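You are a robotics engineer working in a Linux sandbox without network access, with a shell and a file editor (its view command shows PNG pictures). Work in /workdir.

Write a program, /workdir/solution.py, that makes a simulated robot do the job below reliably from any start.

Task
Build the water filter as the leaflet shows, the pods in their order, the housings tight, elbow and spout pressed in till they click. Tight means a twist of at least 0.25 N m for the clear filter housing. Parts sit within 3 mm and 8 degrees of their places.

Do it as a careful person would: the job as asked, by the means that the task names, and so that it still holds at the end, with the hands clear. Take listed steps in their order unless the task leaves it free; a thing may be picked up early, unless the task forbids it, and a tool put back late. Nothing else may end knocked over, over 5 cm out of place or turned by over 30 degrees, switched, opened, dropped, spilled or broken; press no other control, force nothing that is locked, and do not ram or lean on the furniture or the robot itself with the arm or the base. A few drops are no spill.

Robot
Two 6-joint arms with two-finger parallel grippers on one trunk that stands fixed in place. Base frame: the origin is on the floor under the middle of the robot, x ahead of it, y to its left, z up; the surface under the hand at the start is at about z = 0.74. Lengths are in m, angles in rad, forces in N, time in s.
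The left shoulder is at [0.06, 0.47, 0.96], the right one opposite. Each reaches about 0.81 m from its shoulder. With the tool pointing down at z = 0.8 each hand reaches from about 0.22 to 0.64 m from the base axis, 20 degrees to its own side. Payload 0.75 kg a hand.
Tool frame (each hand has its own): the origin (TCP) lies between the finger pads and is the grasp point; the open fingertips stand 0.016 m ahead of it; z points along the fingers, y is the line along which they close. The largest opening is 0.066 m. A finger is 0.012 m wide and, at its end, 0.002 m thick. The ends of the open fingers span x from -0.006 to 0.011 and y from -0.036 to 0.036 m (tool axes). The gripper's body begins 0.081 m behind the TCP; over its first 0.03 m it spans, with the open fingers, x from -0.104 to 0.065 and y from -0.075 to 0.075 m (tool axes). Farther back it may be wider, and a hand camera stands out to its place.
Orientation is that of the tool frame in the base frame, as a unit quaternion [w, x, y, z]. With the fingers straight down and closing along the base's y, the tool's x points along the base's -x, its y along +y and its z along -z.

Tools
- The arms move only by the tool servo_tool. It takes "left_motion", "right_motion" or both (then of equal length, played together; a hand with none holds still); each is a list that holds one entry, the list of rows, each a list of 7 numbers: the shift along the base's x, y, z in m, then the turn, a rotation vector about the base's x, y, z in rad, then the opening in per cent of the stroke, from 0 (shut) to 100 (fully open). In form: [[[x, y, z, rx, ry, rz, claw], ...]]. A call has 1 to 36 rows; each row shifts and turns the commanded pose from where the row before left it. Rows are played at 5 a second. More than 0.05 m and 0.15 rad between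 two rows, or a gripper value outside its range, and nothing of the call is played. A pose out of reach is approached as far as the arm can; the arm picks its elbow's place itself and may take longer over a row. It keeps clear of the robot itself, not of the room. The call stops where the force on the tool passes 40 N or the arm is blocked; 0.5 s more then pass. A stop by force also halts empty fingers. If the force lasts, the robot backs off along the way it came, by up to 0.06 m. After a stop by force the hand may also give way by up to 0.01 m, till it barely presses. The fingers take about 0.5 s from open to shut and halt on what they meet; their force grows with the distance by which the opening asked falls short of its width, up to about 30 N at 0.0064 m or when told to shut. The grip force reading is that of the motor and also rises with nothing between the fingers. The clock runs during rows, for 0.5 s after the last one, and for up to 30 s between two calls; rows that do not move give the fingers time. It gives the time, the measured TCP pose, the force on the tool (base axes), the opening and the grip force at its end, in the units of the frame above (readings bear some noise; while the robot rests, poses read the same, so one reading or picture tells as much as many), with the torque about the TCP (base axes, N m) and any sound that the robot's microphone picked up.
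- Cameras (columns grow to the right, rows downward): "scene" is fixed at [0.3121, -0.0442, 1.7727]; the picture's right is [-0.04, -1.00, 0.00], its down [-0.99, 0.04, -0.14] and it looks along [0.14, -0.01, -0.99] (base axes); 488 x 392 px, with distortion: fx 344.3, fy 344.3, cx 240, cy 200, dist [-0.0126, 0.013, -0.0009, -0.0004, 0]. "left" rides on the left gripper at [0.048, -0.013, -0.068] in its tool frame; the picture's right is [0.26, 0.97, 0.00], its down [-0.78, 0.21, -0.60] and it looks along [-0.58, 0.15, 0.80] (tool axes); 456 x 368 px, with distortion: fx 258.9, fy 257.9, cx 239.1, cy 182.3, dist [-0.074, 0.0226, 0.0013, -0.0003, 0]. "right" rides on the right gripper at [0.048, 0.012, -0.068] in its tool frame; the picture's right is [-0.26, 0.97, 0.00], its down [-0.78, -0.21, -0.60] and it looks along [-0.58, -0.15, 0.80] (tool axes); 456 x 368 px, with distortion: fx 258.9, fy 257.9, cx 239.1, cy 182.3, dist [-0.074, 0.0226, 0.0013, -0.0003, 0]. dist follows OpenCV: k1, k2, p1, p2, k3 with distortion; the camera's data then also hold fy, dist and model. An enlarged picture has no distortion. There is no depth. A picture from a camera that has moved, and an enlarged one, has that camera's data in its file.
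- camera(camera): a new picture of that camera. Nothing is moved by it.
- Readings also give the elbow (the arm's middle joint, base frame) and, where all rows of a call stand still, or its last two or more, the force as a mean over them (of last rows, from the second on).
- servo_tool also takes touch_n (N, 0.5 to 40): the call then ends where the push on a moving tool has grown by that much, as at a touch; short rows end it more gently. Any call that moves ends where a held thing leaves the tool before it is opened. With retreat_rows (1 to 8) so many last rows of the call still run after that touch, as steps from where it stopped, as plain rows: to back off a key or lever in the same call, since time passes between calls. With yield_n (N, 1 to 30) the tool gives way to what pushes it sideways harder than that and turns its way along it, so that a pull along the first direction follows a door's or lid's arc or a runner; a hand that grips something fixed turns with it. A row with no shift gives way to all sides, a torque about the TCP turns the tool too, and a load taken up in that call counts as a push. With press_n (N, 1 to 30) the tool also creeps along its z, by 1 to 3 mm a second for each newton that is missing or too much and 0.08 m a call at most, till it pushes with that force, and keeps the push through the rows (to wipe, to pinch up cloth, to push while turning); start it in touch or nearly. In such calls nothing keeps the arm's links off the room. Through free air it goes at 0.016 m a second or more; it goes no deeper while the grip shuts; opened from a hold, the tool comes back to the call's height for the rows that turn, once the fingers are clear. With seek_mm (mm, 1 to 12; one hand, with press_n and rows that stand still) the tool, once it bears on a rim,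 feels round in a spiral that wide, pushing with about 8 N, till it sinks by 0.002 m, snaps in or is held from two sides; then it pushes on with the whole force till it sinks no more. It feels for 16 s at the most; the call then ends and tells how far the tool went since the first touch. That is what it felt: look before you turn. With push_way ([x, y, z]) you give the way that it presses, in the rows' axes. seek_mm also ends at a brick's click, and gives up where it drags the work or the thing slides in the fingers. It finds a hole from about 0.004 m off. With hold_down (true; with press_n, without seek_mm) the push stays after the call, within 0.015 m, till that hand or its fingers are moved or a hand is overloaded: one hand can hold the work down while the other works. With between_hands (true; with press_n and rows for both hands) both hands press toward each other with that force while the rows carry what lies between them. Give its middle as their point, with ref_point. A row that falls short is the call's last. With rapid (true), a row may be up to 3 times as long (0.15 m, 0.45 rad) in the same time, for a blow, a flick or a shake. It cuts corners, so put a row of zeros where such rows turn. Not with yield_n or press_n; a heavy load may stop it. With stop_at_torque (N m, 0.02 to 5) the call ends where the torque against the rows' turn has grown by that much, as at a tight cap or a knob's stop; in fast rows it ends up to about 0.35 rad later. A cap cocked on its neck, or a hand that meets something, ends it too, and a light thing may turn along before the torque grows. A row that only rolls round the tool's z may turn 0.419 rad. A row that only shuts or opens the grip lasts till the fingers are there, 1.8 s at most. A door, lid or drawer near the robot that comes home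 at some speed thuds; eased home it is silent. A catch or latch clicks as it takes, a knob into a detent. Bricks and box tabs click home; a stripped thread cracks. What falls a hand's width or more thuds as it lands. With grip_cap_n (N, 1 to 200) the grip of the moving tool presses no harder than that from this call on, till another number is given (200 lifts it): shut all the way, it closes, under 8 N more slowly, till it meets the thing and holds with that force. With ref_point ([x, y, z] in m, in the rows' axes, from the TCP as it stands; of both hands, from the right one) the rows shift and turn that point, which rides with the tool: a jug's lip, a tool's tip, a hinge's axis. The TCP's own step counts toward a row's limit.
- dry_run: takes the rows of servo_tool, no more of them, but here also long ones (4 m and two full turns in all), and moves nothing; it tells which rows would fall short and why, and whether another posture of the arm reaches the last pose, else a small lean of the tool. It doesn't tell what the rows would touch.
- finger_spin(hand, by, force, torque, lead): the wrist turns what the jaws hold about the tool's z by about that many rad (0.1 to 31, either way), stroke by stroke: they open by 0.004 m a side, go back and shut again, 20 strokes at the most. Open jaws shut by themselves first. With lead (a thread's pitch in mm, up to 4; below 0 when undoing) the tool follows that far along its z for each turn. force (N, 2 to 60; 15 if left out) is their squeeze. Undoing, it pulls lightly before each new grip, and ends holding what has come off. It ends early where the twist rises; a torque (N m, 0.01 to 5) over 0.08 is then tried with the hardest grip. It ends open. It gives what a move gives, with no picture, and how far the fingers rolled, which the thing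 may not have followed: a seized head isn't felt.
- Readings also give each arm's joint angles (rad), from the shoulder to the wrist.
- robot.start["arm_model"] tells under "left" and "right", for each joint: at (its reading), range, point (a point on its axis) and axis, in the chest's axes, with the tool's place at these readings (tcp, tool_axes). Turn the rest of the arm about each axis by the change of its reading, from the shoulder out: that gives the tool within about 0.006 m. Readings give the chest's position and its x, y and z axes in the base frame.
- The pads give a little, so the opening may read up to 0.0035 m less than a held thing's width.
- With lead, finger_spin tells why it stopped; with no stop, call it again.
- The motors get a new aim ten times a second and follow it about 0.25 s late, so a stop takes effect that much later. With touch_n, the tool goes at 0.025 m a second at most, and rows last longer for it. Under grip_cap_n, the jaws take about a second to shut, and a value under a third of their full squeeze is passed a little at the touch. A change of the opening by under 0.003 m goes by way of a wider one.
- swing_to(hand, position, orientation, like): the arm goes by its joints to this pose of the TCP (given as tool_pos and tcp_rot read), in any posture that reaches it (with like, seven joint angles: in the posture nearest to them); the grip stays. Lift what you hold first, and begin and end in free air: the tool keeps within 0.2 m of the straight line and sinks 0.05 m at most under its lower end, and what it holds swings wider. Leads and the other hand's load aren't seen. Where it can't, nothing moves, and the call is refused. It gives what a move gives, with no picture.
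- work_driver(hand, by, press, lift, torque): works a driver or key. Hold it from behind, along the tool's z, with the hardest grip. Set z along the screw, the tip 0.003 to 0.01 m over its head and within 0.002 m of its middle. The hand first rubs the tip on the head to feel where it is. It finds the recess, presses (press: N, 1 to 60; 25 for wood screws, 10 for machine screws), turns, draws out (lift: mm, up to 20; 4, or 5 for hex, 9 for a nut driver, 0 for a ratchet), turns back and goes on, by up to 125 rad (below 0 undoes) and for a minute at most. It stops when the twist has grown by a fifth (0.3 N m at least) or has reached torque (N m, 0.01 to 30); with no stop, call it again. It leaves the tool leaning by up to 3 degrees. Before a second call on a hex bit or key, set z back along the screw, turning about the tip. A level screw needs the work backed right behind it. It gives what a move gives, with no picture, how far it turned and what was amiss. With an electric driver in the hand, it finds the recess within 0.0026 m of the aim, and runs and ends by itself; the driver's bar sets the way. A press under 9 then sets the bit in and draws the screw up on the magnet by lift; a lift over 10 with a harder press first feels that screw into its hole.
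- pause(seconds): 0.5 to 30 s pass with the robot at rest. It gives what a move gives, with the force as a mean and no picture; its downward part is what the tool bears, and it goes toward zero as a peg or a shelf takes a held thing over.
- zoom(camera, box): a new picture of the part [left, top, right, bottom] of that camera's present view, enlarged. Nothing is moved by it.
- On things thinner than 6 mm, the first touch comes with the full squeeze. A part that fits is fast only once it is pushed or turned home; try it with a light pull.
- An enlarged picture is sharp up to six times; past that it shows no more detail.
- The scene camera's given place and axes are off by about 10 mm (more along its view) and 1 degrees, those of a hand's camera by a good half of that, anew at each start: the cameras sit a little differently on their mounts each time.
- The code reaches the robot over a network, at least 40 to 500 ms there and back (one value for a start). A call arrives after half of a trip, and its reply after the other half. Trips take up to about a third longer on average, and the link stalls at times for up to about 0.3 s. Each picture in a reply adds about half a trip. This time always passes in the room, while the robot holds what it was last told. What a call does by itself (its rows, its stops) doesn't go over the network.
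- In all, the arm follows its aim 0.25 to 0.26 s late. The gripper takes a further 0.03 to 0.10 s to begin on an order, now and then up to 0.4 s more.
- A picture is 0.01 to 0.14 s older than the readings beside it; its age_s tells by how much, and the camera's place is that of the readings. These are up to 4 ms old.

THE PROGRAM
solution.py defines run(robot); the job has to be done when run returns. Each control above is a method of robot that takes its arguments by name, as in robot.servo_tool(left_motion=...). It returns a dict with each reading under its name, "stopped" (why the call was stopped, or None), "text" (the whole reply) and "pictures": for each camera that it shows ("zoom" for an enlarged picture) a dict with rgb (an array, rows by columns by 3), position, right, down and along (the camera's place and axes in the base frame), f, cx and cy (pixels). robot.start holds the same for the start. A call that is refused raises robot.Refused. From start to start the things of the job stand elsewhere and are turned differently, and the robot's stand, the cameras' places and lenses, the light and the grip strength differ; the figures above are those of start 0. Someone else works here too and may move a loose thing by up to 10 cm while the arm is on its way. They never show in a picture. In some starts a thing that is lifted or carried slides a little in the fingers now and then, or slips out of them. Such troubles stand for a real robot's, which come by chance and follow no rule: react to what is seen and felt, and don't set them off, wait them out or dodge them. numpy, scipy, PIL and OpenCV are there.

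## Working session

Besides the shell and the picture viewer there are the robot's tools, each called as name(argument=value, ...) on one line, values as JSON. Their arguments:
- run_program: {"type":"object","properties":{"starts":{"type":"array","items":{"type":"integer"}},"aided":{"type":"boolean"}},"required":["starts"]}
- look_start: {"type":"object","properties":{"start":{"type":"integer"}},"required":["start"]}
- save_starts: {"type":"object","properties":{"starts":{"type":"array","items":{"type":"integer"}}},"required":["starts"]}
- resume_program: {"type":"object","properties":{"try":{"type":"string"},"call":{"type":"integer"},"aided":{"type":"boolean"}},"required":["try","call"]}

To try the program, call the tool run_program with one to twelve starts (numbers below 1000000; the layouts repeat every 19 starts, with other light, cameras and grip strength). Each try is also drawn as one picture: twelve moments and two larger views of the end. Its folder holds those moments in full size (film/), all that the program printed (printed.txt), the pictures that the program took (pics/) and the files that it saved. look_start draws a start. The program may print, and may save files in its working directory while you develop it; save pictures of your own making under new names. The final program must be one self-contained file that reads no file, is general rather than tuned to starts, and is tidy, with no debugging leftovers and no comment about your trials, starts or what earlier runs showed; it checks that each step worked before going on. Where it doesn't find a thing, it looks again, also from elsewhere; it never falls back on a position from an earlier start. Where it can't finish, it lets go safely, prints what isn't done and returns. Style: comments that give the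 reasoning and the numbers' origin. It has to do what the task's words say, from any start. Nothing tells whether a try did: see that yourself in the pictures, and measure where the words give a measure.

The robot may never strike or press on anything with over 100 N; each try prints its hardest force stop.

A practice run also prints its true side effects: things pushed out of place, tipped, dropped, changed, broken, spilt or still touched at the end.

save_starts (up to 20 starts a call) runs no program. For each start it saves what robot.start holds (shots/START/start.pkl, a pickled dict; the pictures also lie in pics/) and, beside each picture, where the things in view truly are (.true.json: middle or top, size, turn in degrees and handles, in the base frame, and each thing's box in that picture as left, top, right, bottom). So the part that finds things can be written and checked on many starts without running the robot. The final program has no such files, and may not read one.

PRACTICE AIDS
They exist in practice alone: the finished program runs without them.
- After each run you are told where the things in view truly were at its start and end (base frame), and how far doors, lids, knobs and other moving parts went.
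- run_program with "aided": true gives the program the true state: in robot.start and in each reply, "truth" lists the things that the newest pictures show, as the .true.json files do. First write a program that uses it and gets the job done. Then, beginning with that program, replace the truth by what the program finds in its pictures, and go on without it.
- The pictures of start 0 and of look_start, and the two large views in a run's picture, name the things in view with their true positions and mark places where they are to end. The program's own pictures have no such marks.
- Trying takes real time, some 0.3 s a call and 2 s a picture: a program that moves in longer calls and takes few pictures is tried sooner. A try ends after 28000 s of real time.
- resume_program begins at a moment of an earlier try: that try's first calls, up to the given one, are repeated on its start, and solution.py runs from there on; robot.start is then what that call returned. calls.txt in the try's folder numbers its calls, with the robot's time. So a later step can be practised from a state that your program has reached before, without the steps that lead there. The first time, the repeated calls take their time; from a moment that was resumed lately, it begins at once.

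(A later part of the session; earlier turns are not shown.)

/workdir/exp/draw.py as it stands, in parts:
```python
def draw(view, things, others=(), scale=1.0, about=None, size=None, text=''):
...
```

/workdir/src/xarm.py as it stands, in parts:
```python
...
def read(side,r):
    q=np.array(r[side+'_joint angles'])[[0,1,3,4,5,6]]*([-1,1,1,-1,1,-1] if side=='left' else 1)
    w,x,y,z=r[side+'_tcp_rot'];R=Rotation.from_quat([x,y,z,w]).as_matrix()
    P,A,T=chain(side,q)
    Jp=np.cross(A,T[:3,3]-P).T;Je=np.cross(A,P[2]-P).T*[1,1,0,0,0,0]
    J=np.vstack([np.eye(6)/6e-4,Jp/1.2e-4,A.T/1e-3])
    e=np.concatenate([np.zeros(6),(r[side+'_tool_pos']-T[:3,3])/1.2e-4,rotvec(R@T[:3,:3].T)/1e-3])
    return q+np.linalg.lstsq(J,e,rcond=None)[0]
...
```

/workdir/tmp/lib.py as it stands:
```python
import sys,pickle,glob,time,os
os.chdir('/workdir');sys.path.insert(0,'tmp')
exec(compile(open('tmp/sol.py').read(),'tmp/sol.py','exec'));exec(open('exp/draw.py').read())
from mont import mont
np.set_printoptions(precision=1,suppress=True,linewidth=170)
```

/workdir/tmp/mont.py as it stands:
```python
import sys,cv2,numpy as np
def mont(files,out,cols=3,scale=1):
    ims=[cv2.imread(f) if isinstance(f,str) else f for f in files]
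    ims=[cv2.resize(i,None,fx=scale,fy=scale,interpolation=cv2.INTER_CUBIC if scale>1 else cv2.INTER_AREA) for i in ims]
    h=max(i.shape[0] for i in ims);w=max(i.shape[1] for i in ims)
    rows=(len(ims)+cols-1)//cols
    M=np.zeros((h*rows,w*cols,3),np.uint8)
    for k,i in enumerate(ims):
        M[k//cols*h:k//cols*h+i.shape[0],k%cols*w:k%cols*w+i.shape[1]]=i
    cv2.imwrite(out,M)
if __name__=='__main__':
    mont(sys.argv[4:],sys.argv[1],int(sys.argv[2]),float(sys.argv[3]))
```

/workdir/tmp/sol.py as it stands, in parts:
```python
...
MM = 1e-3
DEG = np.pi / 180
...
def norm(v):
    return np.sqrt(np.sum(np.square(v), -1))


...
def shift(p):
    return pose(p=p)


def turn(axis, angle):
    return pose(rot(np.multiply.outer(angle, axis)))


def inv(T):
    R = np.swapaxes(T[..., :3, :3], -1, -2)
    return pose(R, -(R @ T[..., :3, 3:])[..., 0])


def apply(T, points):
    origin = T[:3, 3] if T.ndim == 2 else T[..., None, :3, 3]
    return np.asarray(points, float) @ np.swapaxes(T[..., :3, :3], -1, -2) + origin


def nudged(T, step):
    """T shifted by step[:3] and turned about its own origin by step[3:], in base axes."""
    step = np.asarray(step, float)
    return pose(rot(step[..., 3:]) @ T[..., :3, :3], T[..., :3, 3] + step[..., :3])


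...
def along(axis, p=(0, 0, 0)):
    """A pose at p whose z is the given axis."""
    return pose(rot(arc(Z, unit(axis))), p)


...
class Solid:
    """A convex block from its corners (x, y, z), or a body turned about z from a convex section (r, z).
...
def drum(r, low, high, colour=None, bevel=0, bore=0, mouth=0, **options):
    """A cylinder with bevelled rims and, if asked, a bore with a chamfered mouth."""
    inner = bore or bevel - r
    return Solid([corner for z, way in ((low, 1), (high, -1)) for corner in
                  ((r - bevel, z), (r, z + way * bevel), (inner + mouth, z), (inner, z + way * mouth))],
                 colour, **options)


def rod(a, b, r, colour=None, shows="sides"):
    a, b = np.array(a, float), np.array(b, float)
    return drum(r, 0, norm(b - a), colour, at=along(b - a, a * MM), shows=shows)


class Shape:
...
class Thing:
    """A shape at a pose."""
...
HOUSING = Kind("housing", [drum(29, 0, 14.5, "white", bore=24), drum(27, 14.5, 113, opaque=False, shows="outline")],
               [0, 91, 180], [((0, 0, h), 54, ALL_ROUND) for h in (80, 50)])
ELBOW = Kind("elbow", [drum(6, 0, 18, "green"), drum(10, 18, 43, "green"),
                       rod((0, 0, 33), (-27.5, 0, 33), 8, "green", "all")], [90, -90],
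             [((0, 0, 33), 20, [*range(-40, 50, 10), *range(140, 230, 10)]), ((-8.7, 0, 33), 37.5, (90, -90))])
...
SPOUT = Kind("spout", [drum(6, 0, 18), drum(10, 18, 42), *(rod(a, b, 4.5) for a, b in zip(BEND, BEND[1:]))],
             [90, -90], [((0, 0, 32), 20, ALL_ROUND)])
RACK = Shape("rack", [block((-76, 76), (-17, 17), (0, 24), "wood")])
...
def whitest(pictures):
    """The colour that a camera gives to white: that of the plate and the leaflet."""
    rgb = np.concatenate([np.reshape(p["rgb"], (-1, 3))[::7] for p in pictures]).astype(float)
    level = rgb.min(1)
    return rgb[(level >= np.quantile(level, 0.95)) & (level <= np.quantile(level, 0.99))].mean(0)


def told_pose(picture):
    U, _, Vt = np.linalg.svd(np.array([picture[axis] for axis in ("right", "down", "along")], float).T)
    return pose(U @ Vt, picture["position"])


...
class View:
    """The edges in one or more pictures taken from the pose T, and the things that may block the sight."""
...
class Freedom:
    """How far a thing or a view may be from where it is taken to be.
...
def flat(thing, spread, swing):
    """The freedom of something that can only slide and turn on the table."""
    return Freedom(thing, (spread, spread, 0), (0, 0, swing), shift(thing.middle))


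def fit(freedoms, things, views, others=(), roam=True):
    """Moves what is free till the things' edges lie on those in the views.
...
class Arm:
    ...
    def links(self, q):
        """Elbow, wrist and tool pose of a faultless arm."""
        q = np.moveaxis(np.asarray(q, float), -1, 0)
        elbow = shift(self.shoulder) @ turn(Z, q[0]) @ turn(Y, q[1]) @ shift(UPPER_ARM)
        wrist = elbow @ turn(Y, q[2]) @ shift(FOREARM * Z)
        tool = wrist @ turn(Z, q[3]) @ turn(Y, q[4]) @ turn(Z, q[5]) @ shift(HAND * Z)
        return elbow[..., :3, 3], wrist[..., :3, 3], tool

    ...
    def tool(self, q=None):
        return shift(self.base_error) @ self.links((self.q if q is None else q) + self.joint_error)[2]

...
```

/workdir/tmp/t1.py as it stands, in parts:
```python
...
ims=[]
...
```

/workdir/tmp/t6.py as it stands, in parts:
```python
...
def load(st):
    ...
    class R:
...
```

View /workdir/tmp/a.png

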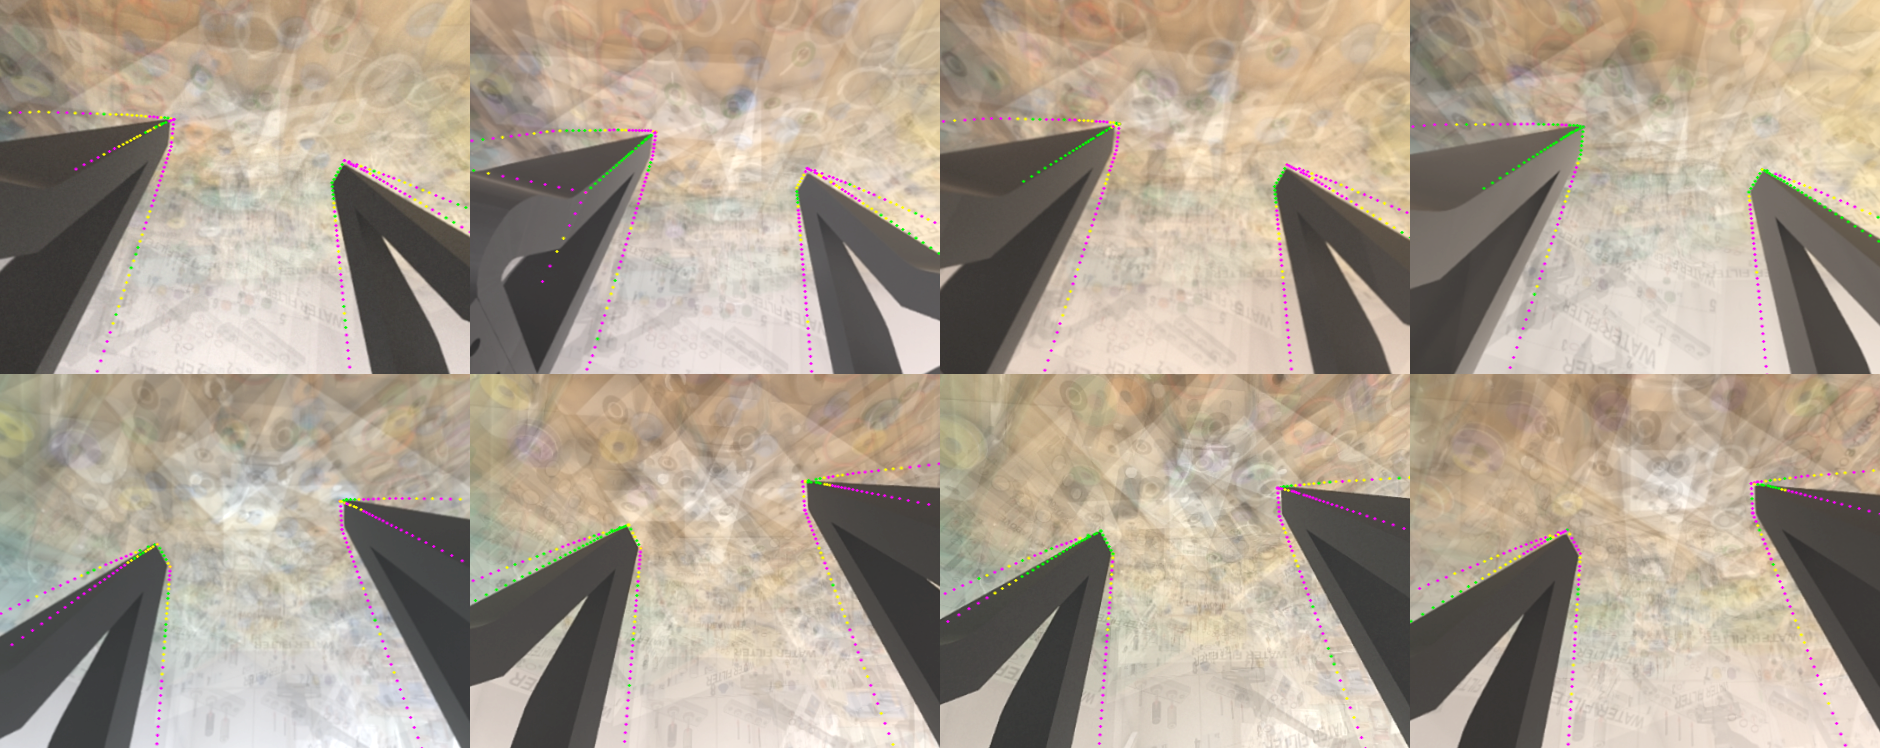

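```bash
cd /workdir
cat > tmp/t9.py <<'E'
exec(open('/workdir/tmp/t1.py').read().split("K={")[0])
o=pickle.load(open('runs/007_start0/out.pkl','rb'))
def mk(h,q,pic):
    a=A[h];return View([pic],a.tool(q)@inv(a.links(q)[2])@told_pose(pic)@nudged(np.eye(4),a.mount_error),whitest([R.start['pictures'][h]]),[])
V=[mk(h,q,zo) for h,q,full,zo,st in o['geo']];ims=[]
for S,T,rk,idx in((ELBOW,shift([.421,-.335,.758]),[.4745,-.335,.752],(4,5,6)),(SPOUT,shift([.528,-.335,.758])@turn(Z,np.pi),[.4745,-.335,.752],(7,8,9))):
    th=Thing(S,T);r=Thing(RACK,shift(rk));vs=[V[i] for i in idx];print(fit([Freedom(th,.002,.02),flat(r,.002,.01)]+[Freedom(v,0,.003) for v in vs],[th,r],vs),th.T[:3,3]*1e3,r.T[:3,3]*1e3)
    ims+=[draw(v,[th,r]) for v in vs]
for f,p in(('010/21',None),('012/8',[.548,.06,.784]),('011/2',[.548,.06,.79])):
    d,n=f.split('/');h,tag,pic,st,tr=pickle.load(open(f'runs/{d}_start0/p{int(n):03d}.pkl','rb'));v=mk(h,st[h][0],pic)
    if p is None:p=min((t['centre'] for t in tr if 'hous' in t['name']),key=lambda c:norm(c-v.T[:3,3]))-HOUSING.middle;p=apply(A[h].tool(st[h][0]),[.003,0,.008])-.0965*Z
    th=Thing(HOUSING,shift(p));print(fit([Freedom(th,.004,.02)],[th],[v]),th.T[:3,3]*1e3);ims.append(draw(v,[th]))
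o=pickle.load(open('runs/019_start12/out.pkl','rb'));T,G=pickle.load(open('tmp/sc12.pkl','rb'));P=[p for p,t in o['tiles']];v=View(P,T,whitest(P),[])
for T in(shift([.709,.2,.768])@turn(Z,.1)@turn(Y,91*DEG),shift([.42,-.109,.8085])):
    th=Thing(HOUSING,T@shift(-HOUSING.middle));print(fit([Freedom(th,(.003,.003,0),(0,0,.1),shift(th.middle))],[th],[v]));ims.append(draw(v,[th],about=th.middle,size=.15,scale=370))
mont(ims,'tmp/a.png',4)
E
python tmp/t9.py
```

```text
[np.float64(0.5623600319365611), np.float64(0.7365721915785658)] [ 421.1 -334.2  755.5] [ 474.4 -335.2  752. ]
[np.float64(0.7090164698485499), np.float64(0.705771348870934)] [ 527.2 -335.7  756.8] [ 473.2 -335.7  752. ]
[np.float64(0.5797459542682605)] [548.8  60.3 897.8]
[np.float64(0.5839439972485286)] [541.2  58.3 785.7]
[np.float64(0.6182727200628542)] [548.7  63.3 789. ]
[np.float64(0.591030315032112)]
[np.float64(0.6268040541011013)]
```

View /workdir/tmp/a.png

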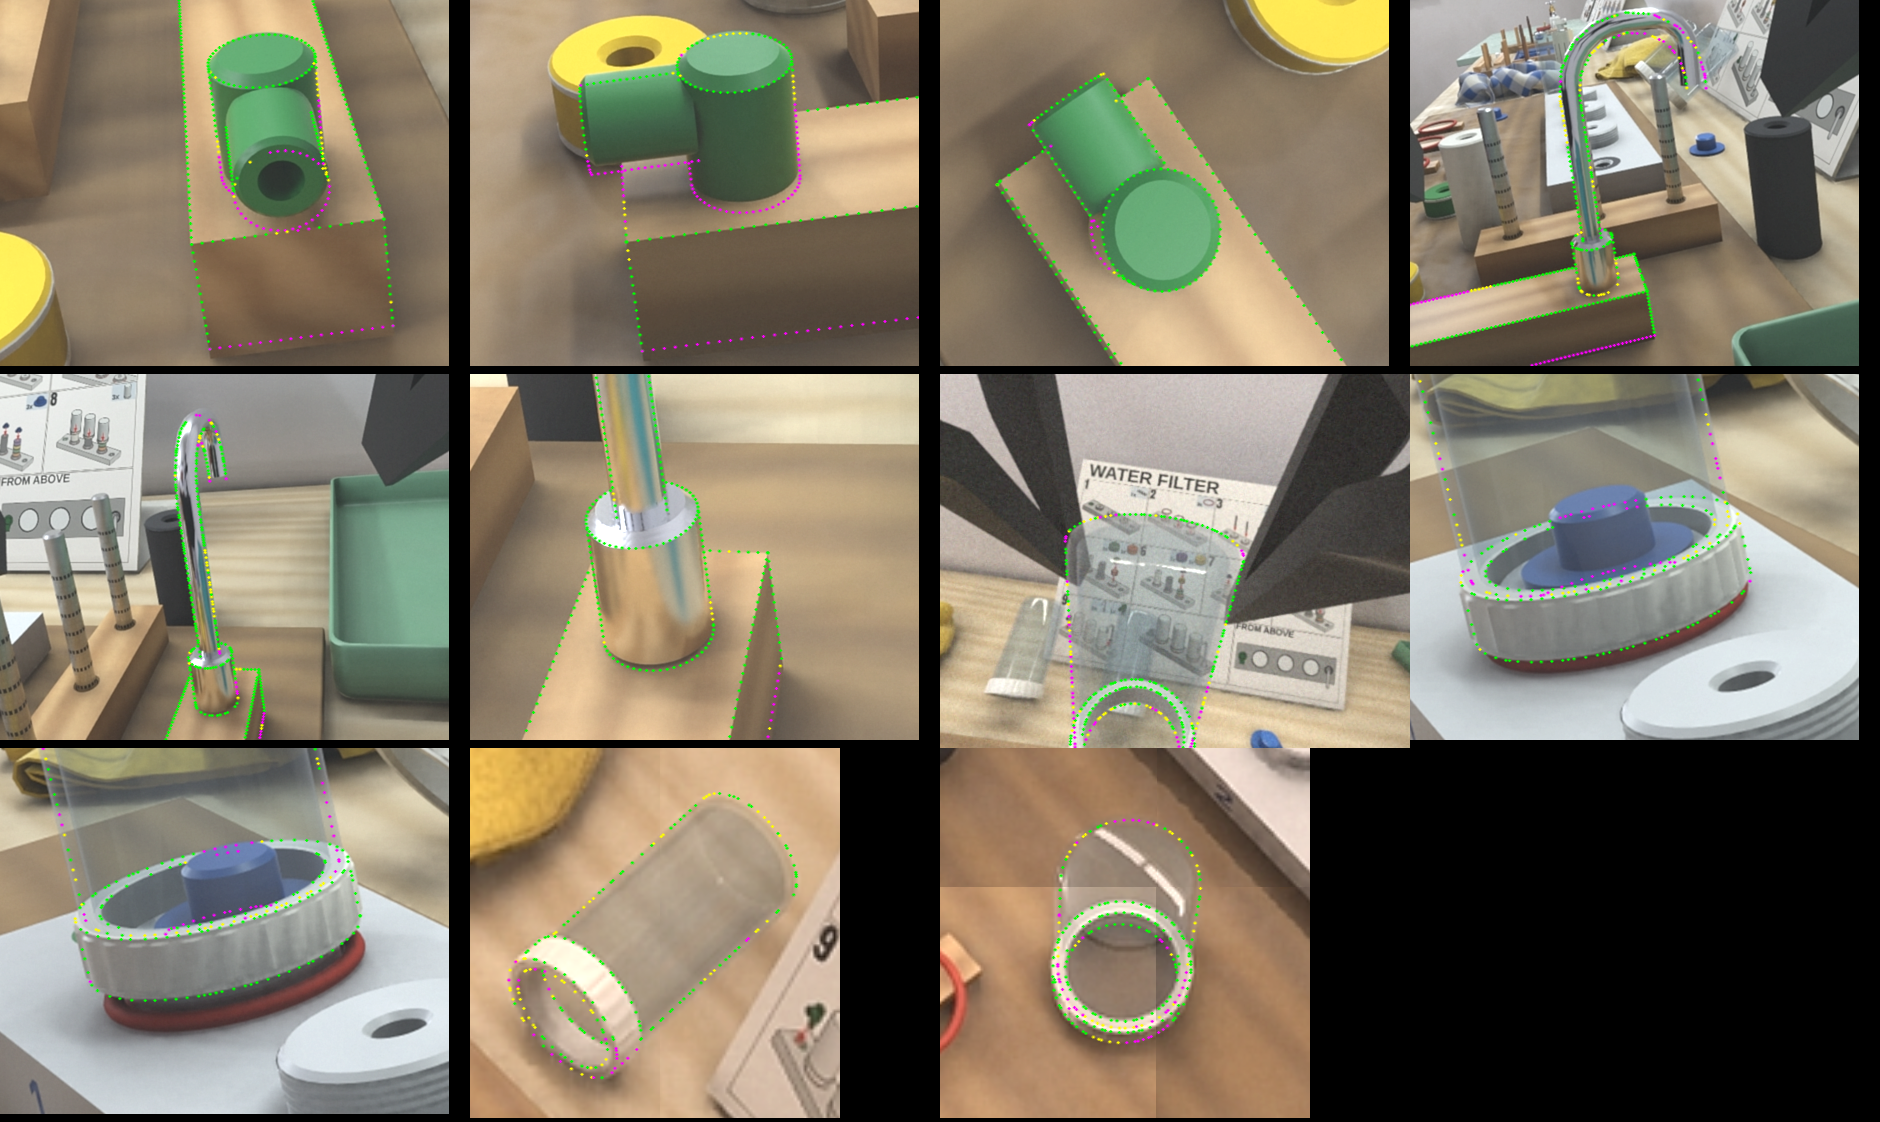

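```bash
cd /workdir && cat > tmp/t10.py <<'E'
exec(open('/workdir/tmp/t9.py').read().split("for S,T,rk")[0])
def tune(mkS,x,cases,step=.5):
    x=np.array(x,float)
    def ev(x,roam=False):
        S=Shape('',mkS(*x));tot=0;out=[]
        for T,vs,oth in cases:
            th=Thing(S,T);ws=[copy(v) for v in vs];tot+=fit([Freedom(th,.002,.01)]+[Freedom(v,0,.001) for v in ws],[th],ws,oth,roam=roam)[0];out.append(th.T)
        return tot/len(cases),out
    for it in range(3):
        b,Ts=ev(x,True)
        for c,T in zip(cases,Ts):c[0]=T
        b=ev(x)[0]
        for k in range(len(x)):
            for d in(step,-step):
                while True:
                    y=x.copy();y[k]+=d
                    if y[k]<0:break
                    s=ev(y)[0]
                    if s>b+.001:b,x=s,y
                    else:break
    print(x,b,[c[0][:3,3]*1e3 for c in cases])
r=Thing(RACK,shift([.4745,-.335,.752]));print(fit([Freedom(r,.002,.003)],[r],V[4:10]),r.T[:3,3]*1e3)
tune(lambda h,b,n,l,r,b2,bo:[drum(10,18,h,'green',b),drum(10,18,25,'green',0,shows='outline'),drum(r,0,l,'green',b2,bo,at=along(-X,n*MM*Z))],[43,2,33,27.5,8,1,4],[[shift([.421,-.335,.758]),V[4:7],[r]]])
tune(lambda h,R,z,e,r:[drum(10,18,h)]+(lambda B:[rod(a,b,r) for a,b in zip(B,B[1:])])([(0,0,h),*((R*np.cos(a)-R,0,z+R*np.sin(a)) for a in np.linspace(0,np.pi,9)),(-2*R,0,e)]),[42,28.5,117,108,4.5],[[shift([.528,-.335,.758])@turn(Z,np.pi),V[7:10],[r]]])
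cs=[]
for f,p in(('010/21',[.5488,.0603,.8978]),('012/8',[.5412,.058,.7857]),('011/2',[.548,.063,.789])):
    d,n=f.split('/');h,tag,pic,st,tr=pickle.load(open(f'runs/{d}_start0/p{int(n):03d}.pkl','rb'));cs.append([shift(p),[mk(h,st[h][0],pic)],[]])
o=pickle.load(open('runs/019_start12/out.pkl','rb'));T,G=pickle.load(open('tmp/sc12.pkl','rb'));P=[p for p,t in o['tiles']];v=View(P,T,whitest(P),[])
for T in(shift([.709,.2,.768])@turn(Z,.1)@turn(Y,91*DEG),shift([.42,-.109,.8085])):cs.append([T@shift(-HOUSING.middle),[v],[]])
tune(lambda R,h,b,bo,m,r,b2:[drum(R,0,h,'white',b,bo,m),Solid([(-r,h),(r,h),(r,113-b2),(r-b2,113),(-r+b2,113)],opaque=False,shows='outline')],[29,14.5,.5,24,.5,26.5,2],cs)
E
time python tmp/t10.py
```

```text
[np.float64(0.5891646242988179)] [ 473.9 -335.   753. ]
[42.5  2.  33.  27.   8.   1.   4. ] 0.6665700472837321 [array([ 421.5, -335.1,  758.9])]
[ 42.5  28.5 116.  108.    4.5] 0.6963582657686593 [array([ 530.6, -333.8,  756.4])]
[29.5 14.5  0.5 24.   0.5 25.   1. ] 0.6469341837160323 [array([547.9,  60.3, 898.8]), array([541.5,  60.7, 785.2]), array([548. ,  60.9, 790. ]), array([652.9, 191.3, 769. ]), array([ 419.5, -108.2,  749.2])]
real	0m9.728s
user	0m9.660s
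sys	0m0.230s
```

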